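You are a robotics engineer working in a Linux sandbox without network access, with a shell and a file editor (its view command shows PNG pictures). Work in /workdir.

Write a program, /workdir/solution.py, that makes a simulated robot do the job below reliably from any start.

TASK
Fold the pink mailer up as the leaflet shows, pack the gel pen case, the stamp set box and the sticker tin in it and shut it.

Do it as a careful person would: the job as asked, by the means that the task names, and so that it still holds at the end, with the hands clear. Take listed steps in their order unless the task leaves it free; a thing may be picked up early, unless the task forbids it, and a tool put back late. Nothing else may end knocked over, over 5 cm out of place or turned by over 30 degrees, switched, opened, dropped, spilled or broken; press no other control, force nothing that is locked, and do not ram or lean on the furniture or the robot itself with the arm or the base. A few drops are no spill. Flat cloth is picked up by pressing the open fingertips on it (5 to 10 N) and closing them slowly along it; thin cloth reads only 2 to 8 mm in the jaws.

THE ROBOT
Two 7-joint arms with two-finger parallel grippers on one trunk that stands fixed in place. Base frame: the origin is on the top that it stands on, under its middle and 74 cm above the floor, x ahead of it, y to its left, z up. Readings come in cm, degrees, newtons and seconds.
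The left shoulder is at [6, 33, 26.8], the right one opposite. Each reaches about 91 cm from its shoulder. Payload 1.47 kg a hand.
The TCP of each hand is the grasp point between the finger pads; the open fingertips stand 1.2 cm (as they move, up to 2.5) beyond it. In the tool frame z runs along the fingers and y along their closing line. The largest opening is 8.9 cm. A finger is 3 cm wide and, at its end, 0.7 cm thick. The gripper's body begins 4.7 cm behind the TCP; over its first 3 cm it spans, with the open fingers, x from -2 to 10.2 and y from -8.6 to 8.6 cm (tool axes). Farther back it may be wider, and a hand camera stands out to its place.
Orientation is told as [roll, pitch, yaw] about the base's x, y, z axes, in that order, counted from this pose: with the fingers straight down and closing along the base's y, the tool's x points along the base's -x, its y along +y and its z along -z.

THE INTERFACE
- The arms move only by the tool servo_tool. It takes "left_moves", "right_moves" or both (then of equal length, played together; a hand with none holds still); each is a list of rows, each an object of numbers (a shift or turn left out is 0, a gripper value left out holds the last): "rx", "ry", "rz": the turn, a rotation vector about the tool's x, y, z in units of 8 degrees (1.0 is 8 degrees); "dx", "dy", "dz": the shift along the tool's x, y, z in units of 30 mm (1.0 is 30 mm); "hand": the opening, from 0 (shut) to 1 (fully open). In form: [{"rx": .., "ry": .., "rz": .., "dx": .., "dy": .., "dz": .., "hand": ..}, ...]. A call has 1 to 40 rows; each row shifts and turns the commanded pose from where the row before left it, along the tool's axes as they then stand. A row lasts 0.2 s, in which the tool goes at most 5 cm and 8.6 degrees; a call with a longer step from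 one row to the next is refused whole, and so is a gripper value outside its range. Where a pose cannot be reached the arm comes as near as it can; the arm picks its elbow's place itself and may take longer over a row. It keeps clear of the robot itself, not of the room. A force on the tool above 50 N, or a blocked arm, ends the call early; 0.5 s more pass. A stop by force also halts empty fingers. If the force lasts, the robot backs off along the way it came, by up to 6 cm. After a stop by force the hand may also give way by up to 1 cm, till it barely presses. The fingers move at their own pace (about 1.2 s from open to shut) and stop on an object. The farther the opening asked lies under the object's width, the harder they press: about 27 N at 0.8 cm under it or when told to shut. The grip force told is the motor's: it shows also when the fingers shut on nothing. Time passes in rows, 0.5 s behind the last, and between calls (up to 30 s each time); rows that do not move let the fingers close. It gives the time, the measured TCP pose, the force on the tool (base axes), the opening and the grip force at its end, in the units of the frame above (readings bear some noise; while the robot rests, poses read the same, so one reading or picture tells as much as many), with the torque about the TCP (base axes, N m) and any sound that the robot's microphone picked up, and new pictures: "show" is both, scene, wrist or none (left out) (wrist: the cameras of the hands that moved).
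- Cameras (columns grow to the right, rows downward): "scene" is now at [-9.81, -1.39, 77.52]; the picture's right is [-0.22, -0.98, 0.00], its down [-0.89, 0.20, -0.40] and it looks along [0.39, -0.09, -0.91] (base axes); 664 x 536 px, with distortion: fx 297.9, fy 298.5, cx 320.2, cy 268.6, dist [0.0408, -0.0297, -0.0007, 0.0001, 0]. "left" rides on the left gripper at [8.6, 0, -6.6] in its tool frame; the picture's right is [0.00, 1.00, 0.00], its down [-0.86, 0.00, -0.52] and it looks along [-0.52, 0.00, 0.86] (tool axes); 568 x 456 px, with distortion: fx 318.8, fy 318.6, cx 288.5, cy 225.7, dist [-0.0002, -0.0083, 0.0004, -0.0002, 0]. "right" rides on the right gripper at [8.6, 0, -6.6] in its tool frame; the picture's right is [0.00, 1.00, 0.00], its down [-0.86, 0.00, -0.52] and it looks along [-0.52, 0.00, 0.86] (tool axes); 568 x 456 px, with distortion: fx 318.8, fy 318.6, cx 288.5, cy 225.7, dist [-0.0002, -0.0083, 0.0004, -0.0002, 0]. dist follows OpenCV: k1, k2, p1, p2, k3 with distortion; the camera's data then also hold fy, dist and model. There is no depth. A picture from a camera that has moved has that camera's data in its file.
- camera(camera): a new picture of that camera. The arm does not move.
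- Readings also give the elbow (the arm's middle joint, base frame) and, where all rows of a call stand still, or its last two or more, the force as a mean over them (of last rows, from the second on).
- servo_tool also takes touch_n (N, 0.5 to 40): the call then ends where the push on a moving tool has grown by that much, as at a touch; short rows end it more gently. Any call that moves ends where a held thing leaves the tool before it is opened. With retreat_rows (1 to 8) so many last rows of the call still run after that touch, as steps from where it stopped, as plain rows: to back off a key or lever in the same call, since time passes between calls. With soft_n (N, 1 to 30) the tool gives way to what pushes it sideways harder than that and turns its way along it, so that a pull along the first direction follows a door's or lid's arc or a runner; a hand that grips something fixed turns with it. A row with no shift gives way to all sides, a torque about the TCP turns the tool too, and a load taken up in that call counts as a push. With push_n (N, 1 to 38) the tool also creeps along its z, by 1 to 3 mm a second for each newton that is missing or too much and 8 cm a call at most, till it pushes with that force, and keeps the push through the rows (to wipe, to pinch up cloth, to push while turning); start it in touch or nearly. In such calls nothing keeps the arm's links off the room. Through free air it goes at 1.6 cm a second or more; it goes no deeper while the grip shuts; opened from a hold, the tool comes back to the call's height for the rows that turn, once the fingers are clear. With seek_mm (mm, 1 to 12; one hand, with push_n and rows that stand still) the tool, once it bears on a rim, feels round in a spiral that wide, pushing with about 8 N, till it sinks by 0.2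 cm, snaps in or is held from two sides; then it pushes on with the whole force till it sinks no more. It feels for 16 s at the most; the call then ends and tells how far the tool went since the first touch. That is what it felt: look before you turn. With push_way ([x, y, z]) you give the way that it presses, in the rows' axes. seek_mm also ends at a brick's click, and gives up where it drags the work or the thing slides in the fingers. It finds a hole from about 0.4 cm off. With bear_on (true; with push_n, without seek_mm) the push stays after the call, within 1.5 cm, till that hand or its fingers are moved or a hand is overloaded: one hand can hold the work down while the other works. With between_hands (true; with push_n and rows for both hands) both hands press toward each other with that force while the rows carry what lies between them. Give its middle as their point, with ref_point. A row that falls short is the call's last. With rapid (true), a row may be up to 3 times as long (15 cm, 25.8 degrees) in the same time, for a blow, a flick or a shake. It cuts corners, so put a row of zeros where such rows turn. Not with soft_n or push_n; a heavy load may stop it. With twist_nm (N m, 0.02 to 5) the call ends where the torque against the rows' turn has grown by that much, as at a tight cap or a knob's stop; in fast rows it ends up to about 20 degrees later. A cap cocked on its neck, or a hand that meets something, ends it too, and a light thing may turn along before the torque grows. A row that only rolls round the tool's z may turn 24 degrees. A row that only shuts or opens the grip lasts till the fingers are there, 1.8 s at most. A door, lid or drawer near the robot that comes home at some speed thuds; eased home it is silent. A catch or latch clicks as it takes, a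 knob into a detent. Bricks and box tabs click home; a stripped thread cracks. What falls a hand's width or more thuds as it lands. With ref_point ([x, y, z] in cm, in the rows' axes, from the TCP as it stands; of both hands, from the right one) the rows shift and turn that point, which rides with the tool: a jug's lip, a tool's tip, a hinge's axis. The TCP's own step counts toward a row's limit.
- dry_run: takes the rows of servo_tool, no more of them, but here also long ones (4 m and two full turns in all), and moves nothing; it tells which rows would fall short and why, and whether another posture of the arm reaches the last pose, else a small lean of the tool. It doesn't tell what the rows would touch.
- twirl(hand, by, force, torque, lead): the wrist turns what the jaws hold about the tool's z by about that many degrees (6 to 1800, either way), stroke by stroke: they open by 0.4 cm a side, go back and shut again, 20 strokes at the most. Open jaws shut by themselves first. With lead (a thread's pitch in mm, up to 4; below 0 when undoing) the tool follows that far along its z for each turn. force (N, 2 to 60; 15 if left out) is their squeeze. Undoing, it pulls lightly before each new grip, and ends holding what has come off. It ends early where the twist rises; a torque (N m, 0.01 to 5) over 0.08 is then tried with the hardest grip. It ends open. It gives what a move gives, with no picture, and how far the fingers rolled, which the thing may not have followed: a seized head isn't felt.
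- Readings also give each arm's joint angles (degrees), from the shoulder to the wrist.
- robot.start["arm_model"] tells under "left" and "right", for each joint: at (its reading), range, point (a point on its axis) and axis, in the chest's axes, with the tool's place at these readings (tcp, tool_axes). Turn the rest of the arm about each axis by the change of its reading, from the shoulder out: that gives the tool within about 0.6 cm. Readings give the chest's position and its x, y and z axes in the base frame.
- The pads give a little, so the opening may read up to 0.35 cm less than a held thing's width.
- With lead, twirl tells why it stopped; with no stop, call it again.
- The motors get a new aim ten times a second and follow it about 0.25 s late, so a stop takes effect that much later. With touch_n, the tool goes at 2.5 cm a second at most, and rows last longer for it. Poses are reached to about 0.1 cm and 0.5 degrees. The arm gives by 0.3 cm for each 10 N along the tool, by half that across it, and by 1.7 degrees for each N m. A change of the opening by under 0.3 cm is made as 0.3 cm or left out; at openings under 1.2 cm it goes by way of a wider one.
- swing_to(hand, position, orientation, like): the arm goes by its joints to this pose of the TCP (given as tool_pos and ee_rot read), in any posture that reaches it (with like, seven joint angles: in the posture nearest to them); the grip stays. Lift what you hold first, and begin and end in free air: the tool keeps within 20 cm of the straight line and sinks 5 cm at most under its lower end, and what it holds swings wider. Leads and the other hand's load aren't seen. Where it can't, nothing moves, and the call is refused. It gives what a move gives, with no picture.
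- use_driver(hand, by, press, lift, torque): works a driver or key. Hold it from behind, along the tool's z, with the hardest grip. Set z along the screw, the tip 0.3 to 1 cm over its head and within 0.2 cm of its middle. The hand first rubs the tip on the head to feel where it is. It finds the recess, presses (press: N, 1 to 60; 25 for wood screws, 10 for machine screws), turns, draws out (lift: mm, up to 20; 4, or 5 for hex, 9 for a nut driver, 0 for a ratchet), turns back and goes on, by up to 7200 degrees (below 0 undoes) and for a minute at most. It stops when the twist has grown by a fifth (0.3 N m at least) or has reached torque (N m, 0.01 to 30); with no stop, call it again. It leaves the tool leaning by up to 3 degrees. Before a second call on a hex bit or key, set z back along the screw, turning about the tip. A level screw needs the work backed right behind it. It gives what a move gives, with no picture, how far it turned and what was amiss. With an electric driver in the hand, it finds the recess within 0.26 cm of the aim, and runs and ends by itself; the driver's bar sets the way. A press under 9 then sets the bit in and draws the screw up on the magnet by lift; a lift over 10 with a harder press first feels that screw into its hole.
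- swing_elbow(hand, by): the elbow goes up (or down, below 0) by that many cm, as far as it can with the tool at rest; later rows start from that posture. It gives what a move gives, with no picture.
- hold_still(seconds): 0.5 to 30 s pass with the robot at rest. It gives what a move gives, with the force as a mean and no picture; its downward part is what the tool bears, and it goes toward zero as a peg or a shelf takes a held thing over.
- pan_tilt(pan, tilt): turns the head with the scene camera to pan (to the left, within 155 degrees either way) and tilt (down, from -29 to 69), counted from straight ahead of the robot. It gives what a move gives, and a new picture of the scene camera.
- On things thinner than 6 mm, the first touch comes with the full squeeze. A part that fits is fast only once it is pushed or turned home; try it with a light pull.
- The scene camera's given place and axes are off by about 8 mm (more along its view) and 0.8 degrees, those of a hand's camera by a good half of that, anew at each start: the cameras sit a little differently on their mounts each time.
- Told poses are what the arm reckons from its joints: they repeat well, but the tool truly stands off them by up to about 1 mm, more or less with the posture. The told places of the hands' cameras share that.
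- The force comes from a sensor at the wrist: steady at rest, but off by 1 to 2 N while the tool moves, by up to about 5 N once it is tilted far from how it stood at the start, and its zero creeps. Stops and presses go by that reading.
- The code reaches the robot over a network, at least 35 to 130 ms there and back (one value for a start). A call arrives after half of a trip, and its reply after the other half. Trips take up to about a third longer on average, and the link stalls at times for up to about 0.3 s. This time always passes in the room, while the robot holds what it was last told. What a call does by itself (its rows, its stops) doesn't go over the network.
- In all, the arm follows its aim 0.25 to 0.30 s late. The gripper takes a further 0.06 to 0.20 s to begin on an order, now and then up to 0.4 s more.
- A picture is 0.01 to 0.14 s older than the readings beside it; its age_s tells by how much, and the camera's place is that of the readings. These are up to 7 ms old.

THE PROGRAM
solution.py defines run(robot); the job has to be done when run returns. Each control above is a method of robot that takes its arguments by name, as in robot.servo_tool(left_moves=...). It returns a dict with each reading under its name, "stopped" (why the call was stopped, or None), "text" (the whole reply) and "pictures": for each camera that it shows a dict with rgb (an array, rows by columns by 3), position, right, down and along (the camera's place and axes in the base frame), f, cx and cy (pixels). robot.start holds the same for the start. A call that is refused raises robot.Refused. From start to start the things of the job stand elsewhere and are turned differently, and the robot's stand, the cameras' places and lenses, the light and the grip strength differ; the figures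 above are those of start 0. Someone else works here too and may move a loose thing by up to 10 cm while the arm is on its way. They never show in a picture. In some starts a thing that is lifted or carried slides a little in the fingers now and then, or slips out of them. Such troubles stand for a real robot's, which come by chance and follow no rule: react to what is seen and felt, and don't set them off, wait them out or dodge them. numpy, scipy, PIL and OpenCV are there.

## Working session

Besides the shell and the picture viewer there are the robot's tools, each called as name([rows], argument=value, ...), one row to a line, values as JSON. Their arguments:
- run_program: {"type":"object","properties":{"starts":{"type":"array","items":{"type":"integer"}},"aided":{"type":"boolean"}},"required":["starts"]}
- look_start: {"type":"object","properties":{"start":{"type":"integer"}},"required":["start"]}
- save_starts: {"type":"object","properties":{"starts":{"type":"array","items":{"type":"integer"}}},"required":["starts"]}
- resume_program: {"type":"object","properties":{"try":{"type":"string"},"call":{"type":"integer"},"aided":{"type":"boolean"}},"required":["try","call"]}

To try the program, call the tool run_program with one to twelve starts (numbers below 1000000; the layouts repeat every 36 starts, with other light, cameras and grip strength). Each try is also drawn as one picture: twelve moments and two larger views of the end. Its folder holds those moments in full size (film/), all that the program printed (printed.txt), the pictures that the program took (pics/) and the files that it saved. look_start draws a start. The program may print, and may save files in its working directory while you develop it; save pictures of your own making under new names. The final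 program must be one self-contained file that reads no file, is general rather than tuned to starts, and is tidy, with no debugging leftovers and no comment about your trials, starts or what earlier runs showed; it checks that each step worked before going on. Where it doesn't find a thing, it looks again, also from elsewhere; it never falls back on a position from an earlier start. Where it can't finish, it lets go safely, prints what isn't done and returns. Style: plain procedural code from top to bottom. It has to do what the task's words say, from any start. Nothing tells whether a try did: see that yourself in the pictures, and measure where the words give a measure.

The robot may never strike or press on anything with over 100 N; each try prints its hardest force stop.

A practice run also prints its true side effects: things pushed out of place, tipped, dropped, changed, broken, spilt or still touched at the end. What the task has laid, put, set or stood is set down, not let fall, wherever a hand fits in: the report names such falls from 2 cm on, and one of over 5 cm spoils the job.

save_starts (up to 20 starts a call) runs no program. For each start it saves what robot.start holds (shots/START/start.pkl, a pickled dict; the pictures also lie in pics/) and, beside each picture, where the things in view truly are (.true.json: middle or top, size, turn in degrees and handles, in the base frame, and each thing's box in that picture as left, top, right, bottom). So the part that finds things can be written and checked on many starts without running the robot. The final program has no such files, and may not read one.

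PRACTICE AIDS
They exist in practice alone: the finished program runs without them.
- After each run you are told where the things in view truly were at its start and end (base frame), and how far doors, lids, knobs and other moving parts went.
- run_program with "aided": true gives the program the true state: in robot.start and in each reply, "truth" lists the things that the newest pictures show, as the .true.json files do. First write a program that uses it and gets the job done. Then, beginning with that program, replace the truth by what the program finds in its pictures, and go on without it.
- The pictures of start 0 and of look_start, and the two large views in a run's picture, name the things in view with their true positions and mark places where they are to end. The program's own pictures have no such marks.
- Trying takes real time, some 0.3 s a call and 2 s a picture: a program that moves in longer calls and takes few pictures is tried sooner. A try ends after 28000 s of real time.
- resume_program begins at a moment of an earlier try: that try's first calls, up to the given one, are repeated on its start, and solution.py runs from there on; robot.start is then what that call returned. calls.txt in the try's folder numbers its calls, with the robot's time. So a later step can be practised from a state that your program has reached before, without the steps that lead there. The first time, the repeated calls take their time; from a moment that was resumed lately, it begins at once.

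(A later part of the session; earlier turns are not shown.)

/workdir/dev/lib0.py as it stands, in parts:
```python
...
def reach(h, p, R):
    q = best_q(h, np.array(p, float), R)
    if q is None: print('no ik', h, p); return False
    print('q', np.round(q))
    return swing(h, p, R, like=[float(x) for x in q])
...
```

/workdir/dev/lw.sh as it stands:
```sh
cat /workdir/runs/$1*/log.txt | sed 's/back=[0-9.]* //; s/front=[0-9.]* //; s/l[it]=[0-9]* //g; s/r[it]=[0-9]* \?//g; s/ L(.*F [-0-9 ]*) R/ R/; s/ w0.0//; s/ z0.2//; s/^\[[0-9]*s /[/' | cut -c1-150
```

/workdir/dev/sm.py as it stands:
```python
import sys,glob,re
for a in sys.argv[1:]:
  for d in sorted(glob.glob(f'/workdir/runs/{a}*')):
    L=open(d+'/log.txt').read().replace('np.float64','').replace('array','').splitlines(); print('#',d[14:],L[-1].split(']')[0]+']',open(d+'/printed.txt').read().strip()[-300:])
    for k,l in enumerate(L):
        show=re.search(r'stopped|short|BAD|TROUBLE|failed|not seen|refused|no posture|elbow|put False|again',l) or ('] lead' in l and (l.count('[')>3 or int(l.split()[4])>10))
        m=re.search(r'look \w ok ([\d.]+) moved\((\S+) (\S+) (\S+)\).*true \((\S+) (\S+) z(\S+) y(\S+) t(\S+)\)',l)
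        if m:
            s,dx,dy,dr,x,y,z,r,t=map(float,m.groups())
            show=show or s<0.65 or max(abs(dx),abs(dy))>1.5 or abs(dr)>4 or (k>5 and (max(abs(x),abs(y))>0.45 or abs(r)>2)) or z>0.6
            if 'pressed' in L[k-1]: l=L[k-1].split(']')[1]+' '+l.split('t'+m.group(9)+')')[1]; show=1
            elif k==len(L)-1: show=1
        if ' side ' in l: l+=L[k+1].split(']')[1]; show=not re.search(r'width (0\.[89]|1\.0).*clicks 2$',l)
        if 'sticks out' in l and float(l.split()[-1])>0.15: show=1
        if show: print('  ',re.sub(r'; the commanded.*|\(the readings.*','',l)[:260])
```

run_program(starts=[4,9,10,12,13,15], aided=true)

```text
start 4: the program ran to its end; ended at 287 s after 158 calls; force stops 0; side effects: none; picture: runs/072_start4/film.png
truly, at the start (base frame, cm): pink mailer middle [26.1, -29.5, 0.2], turned 94.0 degrees; gel pen case middle [18.4, 18.7, 1.4], turned 37.0 degrees; pink mailer inside top [25.7, -29.6, 0.3], turned 94.0 degrees; stamp set box middle [23.5, 11.9, 1.5], turned 37.0 degrees; sticker tin middle [28.5, 5.0, 1.4], turned 37.0 degrees; pink mailer left front ear middle [35.9, -40.6, 0.2], turned to -0.0 degrees (shut 90.0, open 0.0); pink mailer left inner wall middle [27.6, -49.7, 0.2], turned to 0.0 degrees (shut 90.0, open 0.0); pink mailer left outer wall middle [27.1, -42.5, 0.2], turned to -0.0 degrees (shut 90.0, open 0.0); pink mailer front wall middle [35.1, -28.8, 0.2], turned to 0.0 degrees (shut 90.0, open 0.0); pink mailer right front ear middle [34.1, -17.1, 0.2], turned to -0.0 degrees (shut 90.0, open 0.0); pink mailer back wall middle [17.0, -30.2, 0.2], turned to -0.0 degrees (shut 90.0, open 0.0); pink mailer right outer wall middle [25.1, -16.6, 0.2], turned to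 -0.0 degrees (shut 90.0, open 0.0); order board middle [23.5, 11.9, 0.3], turned 37.0 degrees
truly, at the end (base frame, cm): pink mailer middle [44.6, -30.2, 0.2], turned 89.0 degrees; gel pen case middle [18.4, 18.7, 1.4], turned 37.0 degrees; pink mailer inside top [44.2, -30.2, 0.3], turned 89.0 degrees; stamp set box middle [23.5, 11.9, 1.5], turned 37.0 degrees; sticker tin middle [28.5, 5.0, 1.4], turned 37.0 degrees; pink mailer left lid wing middle [36.7, -41.0, 12.2], turned to 0.0 degrees (shut 90.0, open 0.0); pink mailer right lid wing middle [37.0, -19.1, 12.2], turned to 0.1 degrees (shut 90.0, open 0.0); pink mailer tuck flap middle [34.3, -30.0, 20.3], turned to 0.0 degrees (shut 90.0, open 0.0); pink mailer left wall top middle [44.5, -39.4, 6.9], turned to 85.7 degrees (shut 90.0, open 0.0); pink mailer right inner wall middle [44.8, -18.0, 7.1], turned to 51.0 degrees (shut 90.0, open 0.0); pink mailer lid middle [36.9, -30.1, 12.2], turned to -15.4 degrees (shut 90.0, open 0.0); pink mailer right wall top middle [44.8, -15.4, 4.7], turned to 52.3 degrees (shut 90.0, open 0.0); pink mailer left inner wall middle [44.5, -39.1, 3.6], turned to 93.7 degrees (shut 90.0, open 0.0); pink mailer left outer wall middle [44.5, -39.8, 3.5], turned to 89.6 degrees (shut 90.0, open 0.0); pink mailer right front ear middle [48.1, -21.2, 3.5], turned to 95.9 degrees (shut 90.0, open 0.0); pink mailer left front ear middle [47.8, -39.5, 3.5], turned to 89.5 degrees (shut 90.0, open 0.0)
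truly, parts that move: pink mailer left front ear turns from 90 (shut) to 0 (open) degrees: -0 at the start, -0 to 158.2 on the way, 89.5 at the end; pink mailer left inner wall turns from 90 (shut) to 0 (open) degrees: 0 at the start, 0 to 109.7 on the way, 93.7 at the end; pink mailer left outer wall turns from 90 (shut) to 0 (open) degrees: -0 at the start, -1.7 to 90.3 on the way, 89.6 at the end; pink mailer front wall turns from 90 (shut) to 0 (open) degrees: 0 at the start, -45 to 92 on the way, 87.2 at the end; pink mailer right front ear turns from 90 (shut) to 0 (open) degrees: -0 at the start, -0 to 166.5 on the way, 95.9 at the end; pink mailer back wall turns from 90 (shut) to 0 (open) degrees: -0 at the start, -0.5 to 137.4 on the way, 87.6 at the end; pink mailer right outer wall turns from 90 (shut) to 0 (open) degrees: -0 at the start, -1.3 to 89.3 on the way, 35.6 at the end; pink mailer left wall top turns from 90 (shut) to 0 (open) degrees: 0 at the start, 0 to 87 on the way, 85.7 at the end
Not done: folding the mailer, packing it, shutting it; the tabs of the left side have not clicked home.

start 9: the program ran to its end; ended at 390 s after 221 calls; force stops 0; side effects: order box on the floor; picture: runs/072_start9/film.png
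truly, at the start (base frame, cm): pink mailer middle [39.6, -24.0, 0.2], turned 97.0 degrees; gel pen case middle [17.6, 19.8, 1.4], turned -2.0 degrees; pink mailer inside top [39.2, -24.0, 0.3], turned 97.0 degrees; stamp set box middle [17.4, 11.3, 1.5], turned -2.0 degrees; sticker tin middle [17.1, 2.8, 1.4], turned -2.0 degrees; pink mailer right inner wall middle [37.2, -3.8, 0.2], turned to 0.0 degrees (shut 90.0, open 0.0); pink mailer right wall top middle [37.6, -7.4, 0.2], turned to 0.0 degrees (shut 90.0, open 0.0); pink mailer left outer wall middle [41.1, -36.8, 0.2], turned to -0.0 degrees (shut 90.0, open 0.0); pink mailer right front ear middle [47.1, -11.2, 0.2], turned to -0.0 degrees (shut 90.0, open 0.0); pink mailer left wall top middle [41.5, -40.5, 0.2], turned to 0.0 degrees (shut 90.0, open 0.0); pink mailer left back ear middle [32.0, -36.7, 0.2], turned to 0.0 degrees (shut 90.0, open 0.0); pink mailer right outer wall middle [38.0, -11.1, 0.2], turned to -0.0 degrees (shut 90.0, open 0.0); pink mailer left front ear middle [49.9, -34.6, 0.2], turned to -0.0 degrees (shut 90.0, open 0.0); pink mailer left inner wall middle [42.0, -44.1, 0.2], turned to 0.0 degrees (shut 90.0, open 0.0); pink mailer back wall middle [30.5, -25.0, 0.2], turned to -0.0 degrees (shut 90.0, open 0.0); pink mailer front wall middle [48.6, -22.9, 0.2], turned to -0.0 degrees (shut 90.0, open 0.0)
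truly, at the end (base frame, cm): pink mailer middle [38.6, -54.6, -73.8], turned 77.0 degrees; gel pen case middle [42.6, -21.7, 0.8], turned 85.0 degrees; pink mailer inside top [38.2, -54.5, -73.7], turned 77.0 degrees; stamp set box middle [42.4, -22.6, 2.5], turned 85.0 degrees; sticker tin middle [41.9, -22.7, 4.1], turned 85.0 degrees; order board middle [17.4, 11.3, 0.3], turned -2.0 degrees
truly, parts that move: pink mailer right inner wall turns from 90 (shut) to 0 (open) degrees: 0 at the start, 0 to 109.6 on the way, 93 at the end; pink mailer right wall top turns from 90 (shut) to 0 (open) degrees: 0 at the start, 0 to 86.4 on the way, 86.3 at the end; pink mailer left outer wall turns from 90 (shut) to 0 (open) degrees: -0 at the start, -1.4 to 90.3 on the way, 89.6 at the end; pink mailer right front ear turns from 90 (shut) to 0 (open) degrees: -0 at the start, -0 to 164.1 on the way, 89.5 at the end; pink mailer left wall top turns from 90 (shut) to 0 (open) degrees: 0 at the start, -0.1 to 89.6 on the way, 88.3 at the end; pink mailer left back ear turns from 90 (shut) to 0 (open) degrees: 0 at the start, -0.5 to 162.1 on the way, 89.5 at the end; pink mailer right outer wall turns from 90 (shut) to 0 (open) degrees: -0 at the start, -0.1 to 90.4 on the way, 89.6 at the end; pink mailer left front ear turns from 90 (shut) to 0 (open) degrees: -0 at the start, -0 to 163.1 on the way, 89.5 at the end
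Not done: shutting it; the mailer is not to be seen as it should be.

start 10: the program ran to its end; ended at 467 s after 256 calls; force stops 0; side effects: none; picture: runs/072_start10/film.png
truly, at the start (base frame, cm): pink mailer middle [25.0, -17.5, 0.2], turned 56.0 degrees; gel pen case middle [27.3, 19.1, 1.4], turned 177.0 degrees; pink mailer inside top [24.7, -17.2, 0.3], turned 56.0 degrees; stamp set box middle [27.7, 27.6, 1.5], turned 177.0 degrees; sticker tin middle [28.2, 36.1, 1.4], turned 177.0 degrees; order board middle [27.7, 27.6, 0.3], turned 177.0 degrees; pink mailer right front ear middle [39.0, -12.6, 0.2], turned to -0.0 degrees (shut 90.0, open 0.0); pink mailer right wall top middle [34.3, -3.6, 0.2], turned to 0.0 degrees (shut 90.0, open 0.0); pink mailer right outer wall middle [32.2, -6.7, 0.2], turned to -0.0 degrees (shut 90.0, open 0.0); pink mailer right inner wall middle [36.3, -0.6, 0.2], turned to 0.0 degrees (shut 90.0, open 0.0); pink mailer right back ear middle [24.1, -2.7, 0.2], turned to 0.0 degrees (shut 90.0, open 0.0); pink mailer front wall middle [32.5, -22.5, 0.2], turned to 0.0 degrees (shut 90.0, open 0.0); pink mailer back wall middle [17.4, -12.4, 0.2], turned to -0.0 degrees (shut 90.0, open 0.0); pink mailer right lid wing middle [16.1, 1.7, 0.2], turned to 0.0 degrees (shut 90.0, open 0.0); pink mailer left front ear middle [25.9, -32.3, 0.2], turned to -0.0 degrees (shut 90.0, open 0.0); burnisher middle [36.5, 59.0, 1.2], turned 94.0 degrees
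truly, at the end (base frame, cm): pink mailer middle [34.1, -18.4, 0.2], turned 78.0 degrees; gel pen case middle [35.0, -18.2, 1.1], turned -102.0 degrees; pink mailer inside top [33.7, -18.3, 0.3], turned 78.0 degrees; stamp set box middle [34.7, -18.1, 2.8], turned -102.0 degrees; sticker tin middle [34.0, -18.0, 4.4], turned -102.0 degrees; pink mailer right lid wing middle [30.2, -9.2, 13.0], turned to 95.4 degrees (shut 90.0, open 0.0); pink mailer tuck flap middle [23.2, -16.2, 20.0], turned to -0.0 degrees (shut 90.0, open 0.0); pink mailer right wall top middle [36.0, -9.3, 6.9], turned to 86.8 degrees (shut 90.0, open 0.0); pink mailer left lid wing middle [27.0, -25.1, 13.0], turned to 100.1 degrees (shut 90.0, open 0.0); pink mailer lid middle [26.3, -16.8, 12.0], turned to -21.0 degrees (shut 90.0, open 0.0); pink mailer right inner wall middle [35.9, -9.7, 3.6], turned to 92.6 degrees (shut 90.0, open 0.0); pink mailer right outer wall middle [36.0, -9.0, 3.5], turned to 89.6 degrees (shut 90.0, open 0.0); pink mailer right back ear middle [32.8, -8.7, 3.4], turned to 89.5 degrees (shut 90.0, open 0.0); pink mailer back wall middle [28.4, -17.2, 3.5], turned to 89.1 degrees (shut 90.0, open 0.0); pink mailer front wall middle [39.8, -19.5, 3.5], turned to 89.9 degrees (shut 90.0, open 0.0); pink mailer left wall top middle [32.3, -27.5, 6.9], turned to 80.4 degrees (shut 90.0, open 0.0)
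truly, parts that move: pink mailer right front ear turns from 90 (shut) to 0 (open) degrees: -0 at the start, -0 to 164.5 on the way, 89.5 at the end; pink mailer right wall top turns from 90 (shut) to 0 (open) degrees: 0 at the start, 0 to 88.2 on the way, 86.8 at the end; pink mailer right outer wall turns from 90 (shut) to 0 (open) degrees: -0 at the start, -1 to 90.4 on the way, 89.6 at the end; pink mailer right inner wall turns from 90 (shut) to 0 (open) degrees: 0 at the start, 0 to 109 on the way, 92.6 at the end; pink mailer right back ear turns from 90 (shut) to 0 (open) degrees: 0 at the start, 0 to 158.5 on the way, 89.5 at the end; pink mailer front wall turns from 90 (shut) to 0 (open) degrees: 0 at the start, -42.3 to 89.9 on the way, 89.9 at the end; pink mailer back wall turns from 90 (shut) to 0 (open) degrees: -0 at the start, -0 to 136.7 on the way, 89.1 at the end; pink mailer right lid wing turns from 90 (shut) to 0 (open) degrees: 0 at the start, 0 to 165.6 on the way, 95.4 at the end
Not done: shutting it; the right hand could not go its way.

start 12: the program ran to its end; ended at 465 s after 251 calls; force stops 0; side effects: none; picture: runs/072_start12/film.png
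truly, at the start (base frame, cm): pink mailer middle [25.8, -23.4, 0.2], turned 56.0 degrees; gel pen case middle [28.9, 13.4, 1.4], turned -175.0 degrees; pink mailer inside top [25.4, -23.2, 0.3], turned 56.0 degrees; stamp set box middle [28.1, 21.8, 1.5], turned -175.0 degrees; sticker tin middle [27.3, 30.3, 1.4], turned -175.0 degrees; pink mailer right front ear middle [39.8, -18.5, 0.2], turned to -0.0 degrees (shut 90.0, open 0.0); order board middle [28.1, 21.8, 0.3], turned -175.0 degrees; pink mailer right outer wall middle [32.9, -12.6, 0.2], turned to -0.0 degrees (shut 90.0, open 0.0); pink mailer front wall middle [33.3, -28.4, 0.2], turned to 0.0 degrees (shut 90.0, open 0.0); pink mailer right wall top middle [35.0, -9.5, 0.2], turned to 0.0 degrees (shut 90.0, open 0.0); pink mailer right inner wall middle [37.0, -6.5, 0.2], turned to 0.0 degrees (shut 90.0, open 0.0); pink mailer right back ear middle [24.8, -8.6, 0.2], turned to 0.0 degrees (shut 90.0, open 0.0); pink mailer back wall middle [18.2, -18.3, 0.2], turned to -0.0 degrees (shut 90.0, open 0.0); pink mailer left front ear middle [26.7, -38.2, 0.2], turned to -0.0 degrees (shut 90.0, open 0.0); pink mailer left outer wall middle [18.6, -34.2, 0.2], turned to -0.0 degrees (shut 90.0, open 0.0); pink mailer right lid wing middle [16.8, -4.3, 0.2], turned to 0.0 degrees (shut 90.0, open 0.0)
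truly, at the end (base frame, cm): pink mailer middle [37.7, -20.1, 0.2], turned 85.0 degrees; gel pen case middle [39.0, -20.3, 1.1], turned -96.0 degrees; stamp set box middle [38.3, -20.1, 2.8], turned -96.0 degrees; sticker tin middle [38.1, -19.7, 4.4], turned 84.0 degrees; pink mailer right wall top middle [38.6, -10.8, 6.9], turned to 88.0 degrees (shut 90.0, open 0.0); pink mailer right lid wing middle [38.3, -11.8, 4.2], turned to 93.5 degrees (shut 90.0, open 0.0); pink mailer lid middle [37.6, -20.0, 6.7], turned to 91.5 degrees (shut 90.0, open 0.0); pink mailer right inner wall middle [38.6, -11.2, 3.6], turned to 91.4 degrees (shut 90.0, open 0.0); pink mailer right outer wall middle [38.7, -10.5, 3.5], turned to 89.6 degrees (shut 90.0, open 0.0); pink mailer left wall top middle [36.9, -29.3, 6.9], turned to 86.1 degrees (shut 90.0, open 0.0); pink mailer tuck flap middle [43.2, -20.6, 3.6], turned to 88.1 degrees (shut 90.0, open 0.0); pink mailer front wall middle [43.5, -20.6, 3.5], turned to 89.6 degrees (shut 90.0, open 0.0); pink mailer back wall middle [32.0, -19.5, 3.5], turned to 90.0 degrees (shut 90.0, open 0.0); pink mailer left outer wall middle [36.8, -29.6, 3.5], turned to 89.6 degrees (shut 90.0, open 0.0); pink mailer left lid wing middle [36.8, -28.2, 4.2], turned to 95.6 degrees (shut 90.0, open 0.0); pink mailer left inner wall middle [36.9, -28.9, 3.6], turned to 93.2 degrees (shut 90.0, open 0.0)
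truly, parts that move: pink mailer right front ear turns from 90 (shut) to 0 (open) degrees: -0 at the start, -0 to 166.7 on the way, 89.5 at the end; pink mailer right outer wall turns from 90 (shut) to 0 (open) degrees: -0 at the start, -1.1 to 90.4 on the way, 89.6 at the end; pink mailer front wall turns from 90 (shut) to 0 (open) degrees: 0 at the start, -42 to 90.9 on the way, 89.6 at the end; pink mailer right wall top turns from 90 (shut) to 0 (open) degrees: 0 at the start, 0 to 89.2 on the way, 88 at the end; pink mailer right inner wall turns from 90 (shut) to 0 (open) degrees: 0 at the start, 0 to 108.2 on the way, 91.4 at the end; pink mailer right back ear turns from 90 (shut) to 0 (open) degrees: 0 at the start, 0 to 159.1 on the way, 89.5 at the end; pink mailer back wall turns from 90 (shut) to 0 (open) degrees: -0 at the start, -0 to 137 on the way, 90 at the end; pink mailer left front ear turns from 90 (shut) to 0 (open) degrees: -0 at the start, -0 to 163.3 on the way, 89.5 at the end
Done: the mailer is folded, packed and shut.

start 13: the program ran to its end; ended at 214 s after 114 calls; force stops 0; side effects: order box right dust is still touched; order box right back ear is still touched; picture: runs/072_start13/film.png
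truly, at the start (base frame, cm): pink mailer middle [19.8, -22.3, 0.2], turned 88.0 degrees; gel pen case middle [10.7, 14.0, 1.4], turned 97.0 degrees; pink mailer inside top [19.4, -22.3, 0.3], turned 88.0 degrees; stamp set box middle [19.1, 15.1, 1.5], turned 97.0 degrees; sticker tin middle [27.5, 16.2, 1.4], turned 97.0 degrees; pink mailer front wall middle [28.9, -22.7, 0.2], turned to 0.0 degrees (shut 90.0, open 0.0); pink mailer left front ear middle [28.3, -34.5, 0.2], turned to -0.0 degrees (shut 90.0, open 0.0); pink mailer right front ear middle [29.3, -10.9, 0.2], turned to -0.0 degrees (shut 90.0, open 0.0); pink mailer right inner wall middle [20.6, -2.1, 0.2], turned to 0.0 degrees (shut 90.0, open 0.0); pink mailer left outer wall middle [19.3, -35.3, 0.2], turned to -0.0 degrees (shut 90.0, open 0.0); pink mailer right wall top middle [20.5, -5.7, 0.2], turned to 0.0 degrees (shut 90.0, open 0.0); order board middle [19.1, 15.1, 0.3], turned 97.0 degrees; pink mailer left wall top middle [19.1, -38.9, 0.2], turned to 0.0 degrees (shut 90.0, open 0.0); pink mailer right outer wall middle [20.3, -9.4, 0.2], turned to -0.0 degrees (shut 90.0, open 0.0); pink mailer left inner wall middle [19.0, -42.6, 0.2], turned to 0.0 degrees (shut 90.0, open 0.0); pink mailer back wall middle [10.7, -21.9, 0.2], turned to -0.0 degrees (shut 90.0, open 0.0)
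truly, at the end (base frame, cm): pink mailer middle [43.6, -19.9, 15.5], turned 98.0 degrees; gel pen case middle [10.7, 14.0, 1.4], turned 97.0 degrees; pink mailer inside top [43.4, -20.1, 15.8], turned 98.0 degrees; stamp set box middle [19.1, 15.1, 1.5], turned 97.0 degrees; sticker tin middle [27.5, 16.2, 1.4], turned 97.0 degrees; pink mailer right back ear middle [41.2, -14.5, 24.4], turned to 99.7 degrees (shut 90.0, open 0.0); pink mailer right outer wall middle [42.0, -8.2, 20.8], turned to 0.0 degrees (shut 90.0, open 0.0); pink mailer right front ear middle [49.4, -10.8, 19.5], turned to 90.4 degrees (shut 90.0, open 0.0); pink mailer back wall middle [39.9, -23.1, 21.4], turned to 67.6 degrees (shut 90.0, open 0.0); pink mailer right wall top middle [41.5, -4.9, 22.3], turned to -0.0 degrees (shut 90.0, open 0.0); pink mailer tuck flap middle [39.0, -30.3, 37.2], turned to 0.1 degrees (shut 90.0, open 0.0); pink mailer right lid wing middle [38.6, -16.8, 33.9], turned to -0.9 degrees (shut 90.0, open 0.0); pink mailer right inner wall middle [41.1, -1.6, 23.7], turned to -0.0 degrees (shut 90.0, open 0.0); pink mailer front wall middle [51.4, -18.0, 13.6], turned to 52.6 degrees (shut 90.0, open 0.0); pink mailer lid middle [40.0, -26.7, 29.5], turned to -21.1 degrees (shut 90.0, open 0.0); pink mailer left lid wing middle [41.4, -36.6, 25.0], turned to 1.0 degrees (shut 90.0, open 0.0)
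truly, parts that move: pink mailer front wall turns from 90 (shut) to 0 (open) degrees: 0 at the start, -45.1 to 92.4 on the way, 52.6 at the end; pink mailer left front ear turns from 90 (shut) to 0 (open) degrees: -0 at the start, -0 to 0.9 on the way, 0.9 at the end; pink mailer right front ear turns from 90 (shut) to 0 (open) degrees: -0 at the start, -0 to 166.4 on the way, 90.4 at the end; pink mailer right inner wall turns from 90 (shut) to 0 (open) degrees: 0 at the start, 0 to 0 on the way, -0 at the end; pink mailer left outer wall turns from 90 (shut) to 0 (open) degrees: -0 at the start, -1.9 to 2.4 on the way, 0.7 at the end; pink mailer right wall top turns from 90 (shut) to 0 (open) degrees: 0 at the start, 0 to 0 on the way, -0 at the end; pink mailer left wall top turns from 90 (shut) to 0 (open) degrees: 0 at the start, 0 to 1.4 on the way, 0.9 at the end; pink mailer right outer wall turns from 90 (shut) to 0 (open) degrees: -0 at the start, -0.7 to 1 on the way, 0 at the end
Not done: folding the mailer, packing it, shutting it; the mailer is not to be seen as it should be.

start 15: the program ran to its end; ended at 230 s after 108 calls; force stops 0; side effects: none; picture: runs/072_start15/film.png
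truly, at the start (base frame, cm): pink mailer middle [23.7, -18.7, 0.2], turned 76.0 degrees; gel pen case middle [29.1, 40.9, 1.4], turned 3.0 degrees; pink mailer inside top [23.3, -18.6, 0.3], turned 76.0 degrees; stamp set box middle [29.5, 32.4, 1.5], turned 3.0 degrees; sticker tin middle [30.0, 23.9, 1.4], turned 3.0 degrees; pink mailer right front ear middle [35.2, -9.4, 0.2], turned to -0.0 degrees (shut 90.0, open 0.0); pink mailer front wall middle [32.5, -20.9, 0.2], turned to 0.0 degrees (shut 90.0, open 0.0); pink mailer right wall top middle [27.7, -2.5, 0.2], turned to 0.0 degrees (shut 90.0, open 0.0); pink mailer right outer wall middle [26.8, -6.1, 0.2], turned to -0.0 degrees (shut 90.0, open 0.0); pink mailer right inner wall middle [28.5, 1.0, 0.2], turned to 0.0 degrees (shut 90.0, open 0.0); order board middle [29.5, 32.4, 0.3], turned 3.0 degrees; pink mailer right back ear middle [17.8, -5.1, 0.2], turned to 0.0 degrees (shut 90.0, open 0.0); pink mailer left front ear middle [29.5, -32.3, 0.2], turned to -0.0 degrees (shut 90.0, open 0.0); pink mailer back wall middle [14.8, -16.5, 0.2], turned to -0.0 degrees (shut 90.0, open 0.0); pink mailer left outer wall middle [20.6, -31.3, 0.2], turned to -0.0 degrees (shut 90.0, open 0.0)
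truly, at the end (base frame, cm): pink mailer middle [35.6, -10.1, 0.2], turned 82.0 degrees; gel pen case middle [29.1, 40.9, 1.4], turned 3.0 degrees; pink mailer inside top [35.2, -10.0, 0.3], turned 82.0 degrees; stamp set box middle [29.5, 32.4, 1.5], turned 3.0 degrees; sticker tin middle [30.0, 23.9, 1.4], turned 3.0 degrees; pink mailer left back ear middle [27.5, -20.9, 3.3], turned to 0.0 degrees (shut 90.0, open 0.0); pink mailer left lid wing middle [23.5, -19.5, 11.2], turned to 0.2 degrees (shut 90.0, open 0.0); pink mailer left wall top middle [33.4, -26.6, 0.2], turned to 0.0 degrees (shut 90.0, open 0.0); pink mailer left outer wall middle [33.9, -22.9, 0.2], turned to 0.4 degrees (shut 90.0, open 0.0); pink mailer left inner wall middle [32.9, -30.2, 0.2], turned to 0.0 degrees (shut 90.0, open 0.0); pink mailer back wall middle [29.0, -9.2, 3.4], turned to 75.3 degrees (shut 90.0, open 0.0); pink mailer right lid wing middle [26.4, 2.1, 11.2], turned to 1.4 degrees (shut 90.0, open 0.0); pink mailer lid middle [25.0, -8.7, 11.2], turned to -20.7 degrees (shut 90.0, open 0.0); pink mailer tuck flap middle [20.0, -8.0, 18.2], turned to -0.0 degrees (shut 90.0, open 0.0); pink mailer right front ear middle [42.4, -1.7, 4.3], turned to 90.3 degrees (shut 90.0, open 0.0); pink mailer right back ear middle [32.7, -0.4, 3.9], turned to 90.2 degrees (shut 90.0, open 0.0)
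truly, parts that move: pink mailer right front ear turns from 90 (shut) to 0 (open) degrees: -0 at the start, -0 to 164 on the way, 90.3 at the end; pink mailer front wall turns from 90 (shut) to 0 (open) degrees: 0 at the start, -42.2 to 90 on the way, 85.6 at the end; pink mailer right wall top turns from 90 (shut) to 0 (open) degrees: 0 at the start, 0 to 0 on the way, -0 at the end; pink mailer right outer wall turns from 90 (shut) to 0 (open) degrees: -0 at the start, -0.8 to 0.7 on the way, 0.1 at the end; pink mailer right inner wall turns from 90 (shut) to 0 (open) degrees: 0 at the start, 0 to 0 on the way, -0 at the end; pink mailer right back ear turns from 90 (shut) to 0 (open) degrees: 0 at the start, 0 to 160 on the way, 90.2 at the end; pink mailer left front ear turns from 90 (shut) to 0 (open) degrees: -0 at the start, -0 to 157.7 on the way, 92.2 at the end; pink mailer back wall turns from 90 (shut) to 0 (open) degrees: -0 at the start, -0 to 136.8 on the way, 75.3 at the end
Not done: folding the mailer, packing it, shutting it; the right hand could not go its way.
```

```bash
cd /workdir/dev; python3 sm.py 072
```

```text
# 072_start10 [462s c254] Not done: shutting it; the right hand could not go its way.
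   [37s c17] look r ok 0.94 moved(0.1 0.7 -1) | true (-0.1 -0.6 z0.2 y0 t0)
   [41s c22] look r ok 0.92 moved(0.0 -0.0 -0) | true (-0.1 -0.6 z0.2 y0 t0)
      pressed 11 -0.06 0.9 
   [299s c163] look r ok 0.88 moved(-0.2 -0.5 -1) | true (0.4 0.6 z0.2 y-0 t0) rt=80
   [319s c179] look r ok 0.89 moved(0.0 0.2 0) | true (0.3 0.5 z0.2 y-0 t0) rt=80
   [344s c195] look r ok 0.83 moved(-0.4 -0.1 -1) | true (0.4 0.5 z0.2 y1 t0) rt=80
   [354s c200]   pick failed [1. 0. 0.]
   [392s c221] look r ok 0.82 moved(-0.0 -0.2 -0) | true (0.3 0.7 z0.2 y1 t0) rt=80
   [403s c225] look r ok 0.94 moved(-0.2 0.3 -0) lid=-20 | true (0.6 0.4 z0.2 y1 t0) rt=80 ri=99
   [442s c247] look r ok 0.96 moved(-0.7 -0.3 -1) lid=-20 | true (0.5 0.3 z0.2 y0 t0) lid=-21
   [459s c253] look r ok 0.96 moved(0.2 -0.1 0) lid=-20 | true (0.5 0.2 z0.2 y1 t0) lid=-21
   [462s c254] short: right 10.2 [ -8.9 -98.4 -75.1 171.8 -25.5 100.6   4.5] ["right hand out of reach, approached as far as the arm can: row 9 (row 9: the arm would meet the robot's body; short by 2.3 cm and 0.0 degrees)", "right joints allow a turn about the to
   [462s c254] TROUBLE the right hand could not go its way
# 072_start12 [463s c249] Done: the mailer is folded, packed and shut.
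      pressed 11 -0.28 0.84 
   [228s c125] look l ok 0.90 moved(0.7 -0.0 1) lid=-20 | true (-0.5 0.1 z0.2 y-1 t0) lid=-19
   [276s c150] short: right 8.7 [175.4 -58.8 -89.9 108.3 -60.   80.5  95.6] ['right hand out of reach, approached as far as the arm can: row 1 (row 1: joint 1 at its end (1 is at the shoulder); short by 1.9 cm and 0.0 degrees)', "right joints allow a turn about t
   [277s c151] short: right 8.1 [175.1 -34.4 -89.5  92.  -34.6  88.1  81.3] ['right hand out of reach, approached as far as the arm can: row 5 (row 5: joint 1 at its end (1 is at the shoulder); short by 4.0 cm and 0.0 degrees)', "right joints allow a turn about t
   [463s c249] stopped: stopped in row 3 (left hand): the held thing left the tool
# 072_start13 [208s c111] Not done: folding the mailer, packing it, shutting it; the mailer is not to be seen as it should be.
   [113s c60] short: left 4.9 [  54.1   55.6  -68.8   58.5 -104.6  -94.5  175.2] ['left hand out of reach, approached as far as the arm can: row 2 (row 2: joint 6, 7 at its end (1 is at the shoulder); short by 2.4 cm and 0.0 degrees)', "left joints allow a turn a
   [145s c71] look l BAD 0.47 moved(0.0 0.0 -0) back=79 | true (-0.4 -0.1 z0.5 y0 t3) back=82
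   [147s c73] look l BAD 0.42 moved(0.0 0.0 -0) back=79 | true (-0.4 -0.1 z0.5 y0 t3) back=82
      pressed 8 0.06 0.26  back=83 front=80
   [184s c100] look r ok 0.56 moved(-0.9 -0.2 -0) lid=-19 | true (-0.3 0.1 z-0.3 y0 t9) back=82 front=80 lid=-24
   [204s c107] look r BAD 0.28 moved(0.0 0.0 -0) lid=-19 | true (-0.5 0.2 z-0.6 y1 t17) back=81 front=77 lid=-20
   [206s c109] look r BAD 0.47 moved(0.0 0.0 -0) lid=-19 | true (-0.5 0.2 z-0.6 y1 t17) back=81 front=77 lid=-20 rfe=1
   [208s c111] look r BAD 0.37 moved(0.0 0.0 -0) lid=-19 | true (-0.5 0.2 z-0.6 y1 t17) back=81 front=77 lid=-20 rfe=1
   [208s c111] TROUBLE the mailer is not to be seen as it should be
# 072_start15 [230s c108] Not done: folding the mailer, packing it, shutting it; the right hand could not go its way.
      pressed 13 0.05 1.13 
   [225s c105] short: right 11.2 [ 80.   51.1 -92.3 174.4  87.6 103.3 -85.4] ["right hand out of reach, approached as far as the arm can: row 12 (row 12: the arm would meet the robot's body; short by 1.1 cm and 0.0 degrees)", "right joints allow a turn about the 
   [225s c105] TROUBLE the right hand could not go its way
   [230s c108] short: right 20.4 [ 80.1  51.1 -92.4 174.4  87.6 103.3 -85.3] ["right hand out of reach, approached as far as the arm can: row 1 (row 1: the arm would meet the robot's body; short by 2.9 cm and 0.0 degrees)", "right joints allow a turn about the to
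# 072_start4 [282s c155] Not done: folding the mailer, packing it, shutting it; the tabs of the left side have not clicked home.
   [155s c75] look l ok 0.57 moved(-0.1 0.1 1) back=84 | true (-0.3 -0.1 z0.6 y-1 t3) back=82
      pressed 18 0.08 0.54 
   [215s c111] look r ok 0.81 moved(0.2 0.1 0) lid=-18 | true (-0.5 0.1 z0.1 y-0 t1) lid=-15
   [253s c137] look l ok 0.64 moved(0.3 0.2 1) lid=-10 | true (-0.5 -0.2 z0.1 y-1 t5) lid=-15
   [270s c144] side left width 1.95 clicks 0   clicks 0Traceback (most recent call last):
  File "/workdir/dev/sm.py", line 13, in <module>
    if ' side ' in l: l+=L[k+1].split(']')[1]; show=not re.search(r'width (0\.[89]|1\.0).*clicks 2$',l)
                         ~^^^^^
IndexError: list index out of range
```

```bash
cd /workdir/dev; python3 - <<'EOF'
s=open('sm.py').read()
s=s.replace("if ' side ' in l:","if '] side ' in l:").replace("and float(l.split()[-1])>0.15","and float(l.split()[-1])>30").replace("r'; the commanded.*|\\(the readings.*'","r'; the commanded.*|\\(the readings.*|..\\w+ hand out of reach.*?can: |; short by.*'")
s=s.replace("if 'pressed' in L[k-1]: l=L[k-1].split(']')[1]+' '+l.split('t'+m.group(9)+')')[1]; show=1","if 'pressed' in L[k-1]: l=L[k-1].split(']')[1]+l.split('true')[1]; show=1")
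open('sm.py','w').write(s)
EOF
python3 sm.py 072_start9; for s in 4 13; do echo "## $s"; sed -n '/== raise_back/,$p' ../runs/072_start$s/log.txt | sed 's/np.float64//g; s/array//; s/^\[[0-9]*s /[/' | cut -c1-150 | head -30; done
```

```text
# 072_start9 [387s c219] Not done: shutting it; the mailer is not to be seen as it should be.
      pressed 10 -0.56 0.63 (-0.2 -0.2 z0.2 y-0 t0) front=92
   [218s c113] side right width 1.8 clicks 0   clicks 2
   [309s c169] look r BAD 0.00 moved(0.0 0.0 0) | true (0.3 -33.3 z-73.8 y-8 t0)
   [318s c175]   pick failed [-0. -0.  9.]
   [345s c195] look r BAD 0.00 moved(0.0 0.0 0) | true (0.3 -33.3 z-73.8 y-8 t0)
   [370s c211] look r BAD 0.11 moved(0.0 0.0 0) | true (0.3 -33.3 z-73.8 y-8 t0)
   [382s c215] look r BAD 0.00 moved(0.0 0.0 0) lid=-20 | true (0.3 -33.3 z-73.8 y-8 t0)
   [385s c217] look r BAD 0.00 moved(0.0 0.0 0) lid=-20 | true (0.3 -33.3 z-73.8 y-8 t0)
   [387s c219] look r BAD 0.10 moved(0.0 0.0 0) lid=-20 | true (0.3 -33.3 z-73.8 y-8 t0)
   [387s c219] TROUBLE the mailer is not to be seen as it should be
## 4
[c41] == raise_back right
[c44] look l ok 0.92 moved(0.4 -0.4 1) | true (-0.4 -0.1 z0.2 y-0 t0)
[c57]   tip 110 0.48 [-1. -3. 18.]
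[c58]   tip 120 0.48 [-5.  1. 21.]
[c59]   tip 130 0.48 [-2.  1.  6.]
[c63] untwist left [ 165.  -46. -105.   93.  -33.   54.   60.] [37. 20.  2. 69. 20. 75. 36.]
[c67] look l ok 0.91 moved(-0.0 0.0 -0) back=67 | true (-0.4 -0.1 z0.2 y-0 t1) back=66
[c67] plan inner 0 [] ((0.0), (0.2))
[c67] == fold_ears left
[c75] look l ok 0.57 moved(-0.1 0.1 1) back=84 | true (-0.3 -0.1 z0.6 y-1 t3) back=82
[c75] == take_ears left
[c96]   pressed 18 0.08 0.54
[c99] look r ok 0.71 moved(0.5 -0.2 0) | true (-0.5 -0.1 z0.1 y-0 t7)
[c99] == bend_lid_back right
[c104] look r ok 0.83 moved(-0.3 -0.2 -1) lid=-24 | true (-0.4 -0.1 z0.2 y-0 t0) back=84 lid=-18
[c104] == fold_ears right
[c111] look r ok 0.81 moved(0.2 0.1 0) lid=-18 | true (-0.5 0.1 z0.1 y-0 t1) lid=-15
[c111] == roll_side right
[c118] side right width 0.96 clicks 0
[c128]   clicks 2
[c128] == take_side right
[c137] look l ok 0.64 moved(0.3 0.2 1) lid=-10 | true (-0.5 -0.2 z0.1 y-1 t5) lid=-15
[c137] == roll_side left
[c144] side left width 1.95 clicks 0
[c155]   clicks 0
[c155] TROUBLE the tabs of the left side have not clicked home
## 13
[c39] == raise_back right
[c42] look l ok 0.71 moved(0.4 -0.2 1) | true (-0.4 -0.2 z0.1 y-0 t1)
[c54]   tip 110 0.48 [-3. -2. 21.]
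[c55]   tip 120 0.48 [-6. -2. 20.]
[c56]   tip 130 0.48 [-2. -1.  6.]
[c60] short: left 4.9 [  54.1   55.6  -68.8   58.5 -104.6  -94.5  175.2] ['left hand out of reach, approached as far as the arm can: row 2 (row 2: joi
[c63] look l ok 0.71 moved(-0.1 0.0 -0) back=67 | true (-0.3 -0.2 z0.1 y0 t1) back=66
[c63] plan inner 0 [] ((0.0), (0.1))
[c63] == fold_ears left
[c71] look l BAD 0.47 moved(0.0 0.0 -0) back=79 | true (-0.4 -0.1 z0.5 y0 t3) back=82
[c73] look l BAD 0.42 moved(0.0 0.0 -0) back=79 | true (-0.4 -0.1 z0.5 y0 t3) back=82
[c75] look l ok 0.68 moved(0.1 -0.4 1) back=82 | true (-0.4 0.3 z0.5 y-0 t3) back=82
[c75] == take_ears left
[c92]   pressed 8 0.06 0.26
[c95] look r ok 0.61 moved(0.6 -0.4 -1) | true (-0.9 0.1 z-0.5 y2 t11) back=83 front=80
[c95] == bend_lid_back right
[c100] look r ok 0.56 moved(-0.9 -0.2 -0) lid=-19 | true (-0.3 0.1 z-0.3 y0 t9) back=82 front=80 lid=-24
[c100] == fold_ears right
[c107] look r BAD 0.28 moved(0.0 0.0 -0) lid=-19 | true (-0.5 0.2 z-0.6 y1 t17) back=81 front=77 lid=-20
[c109] look r BAD 0.47 moved(0.0 0.0 -0) lid=-19 | true (-0.5 0.2 z-0.6 y1 t17) back=81 front=77 lid=-20 rfe=1
[c111] look r BAD 0.37 moved(0.0 0.0 -0) lid=-19 | true (-0.5 0.2 z-0.6 y1 t17) back=81 front=77 lid=-20 rfe=1
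[c111] TROUBLE the mailer is not to be seen as it should be
```

```bash
cd /workdir; ls; ls src dev; wc -l src/*.py; ls runs | tail -20
```

```text
dev
old
pics
runs
shots
solution.py
src
start0
v
dev:
dev.py
dev0.py
e1.py
e10.py
e11.py
e12.py
e13.py
e2.py
e3.py
e4.py
e5.py
e6.py
e7.py
e8.py
e9.py
ed.py
f1.py
f10.py
f11.py
f2.py
f3.py
f4.py
f5.py
f6.py
f7.py
f8.py
f9.py
fz.py
g1.py
geo.py
h1.py
ik1.py
keys.pkl
lay.py
lib0.py
log.txt
lw.sh
m046.pkl
maps.py
mk.py
mock.py
mont.py
off.py
ortho.py
p0.py
p1.py
p2.py
p3.py
q0.py
q1.py
q2.py
sh.py
sm.py
t.py
t2.py
tape.py
v1.py
x1.py
x2.py
x3.py
x4.py

src:
a_core.py
b_arm.py
c_blank.py
d_sight.py
e_ways.py
f_plan.py
g_steps.py
  236 src/a_core.py
  182 src/b_arm.py
   49 src/c_blank.py
  251 src/d_sight.py
  134 src/e_ways.py
  182 src/f_plan.py
  646 src/g_steps.py
 1680 total
061_start2
062_start2
063_start2
064_start2
065_start2
066_start2
067_start2
068_start2
069_start1
069_start2
069_start4
069_start8
070_start8
071_start8
072_start10
072_start12
072_start13
072_start15
072_start4
072_start9
```

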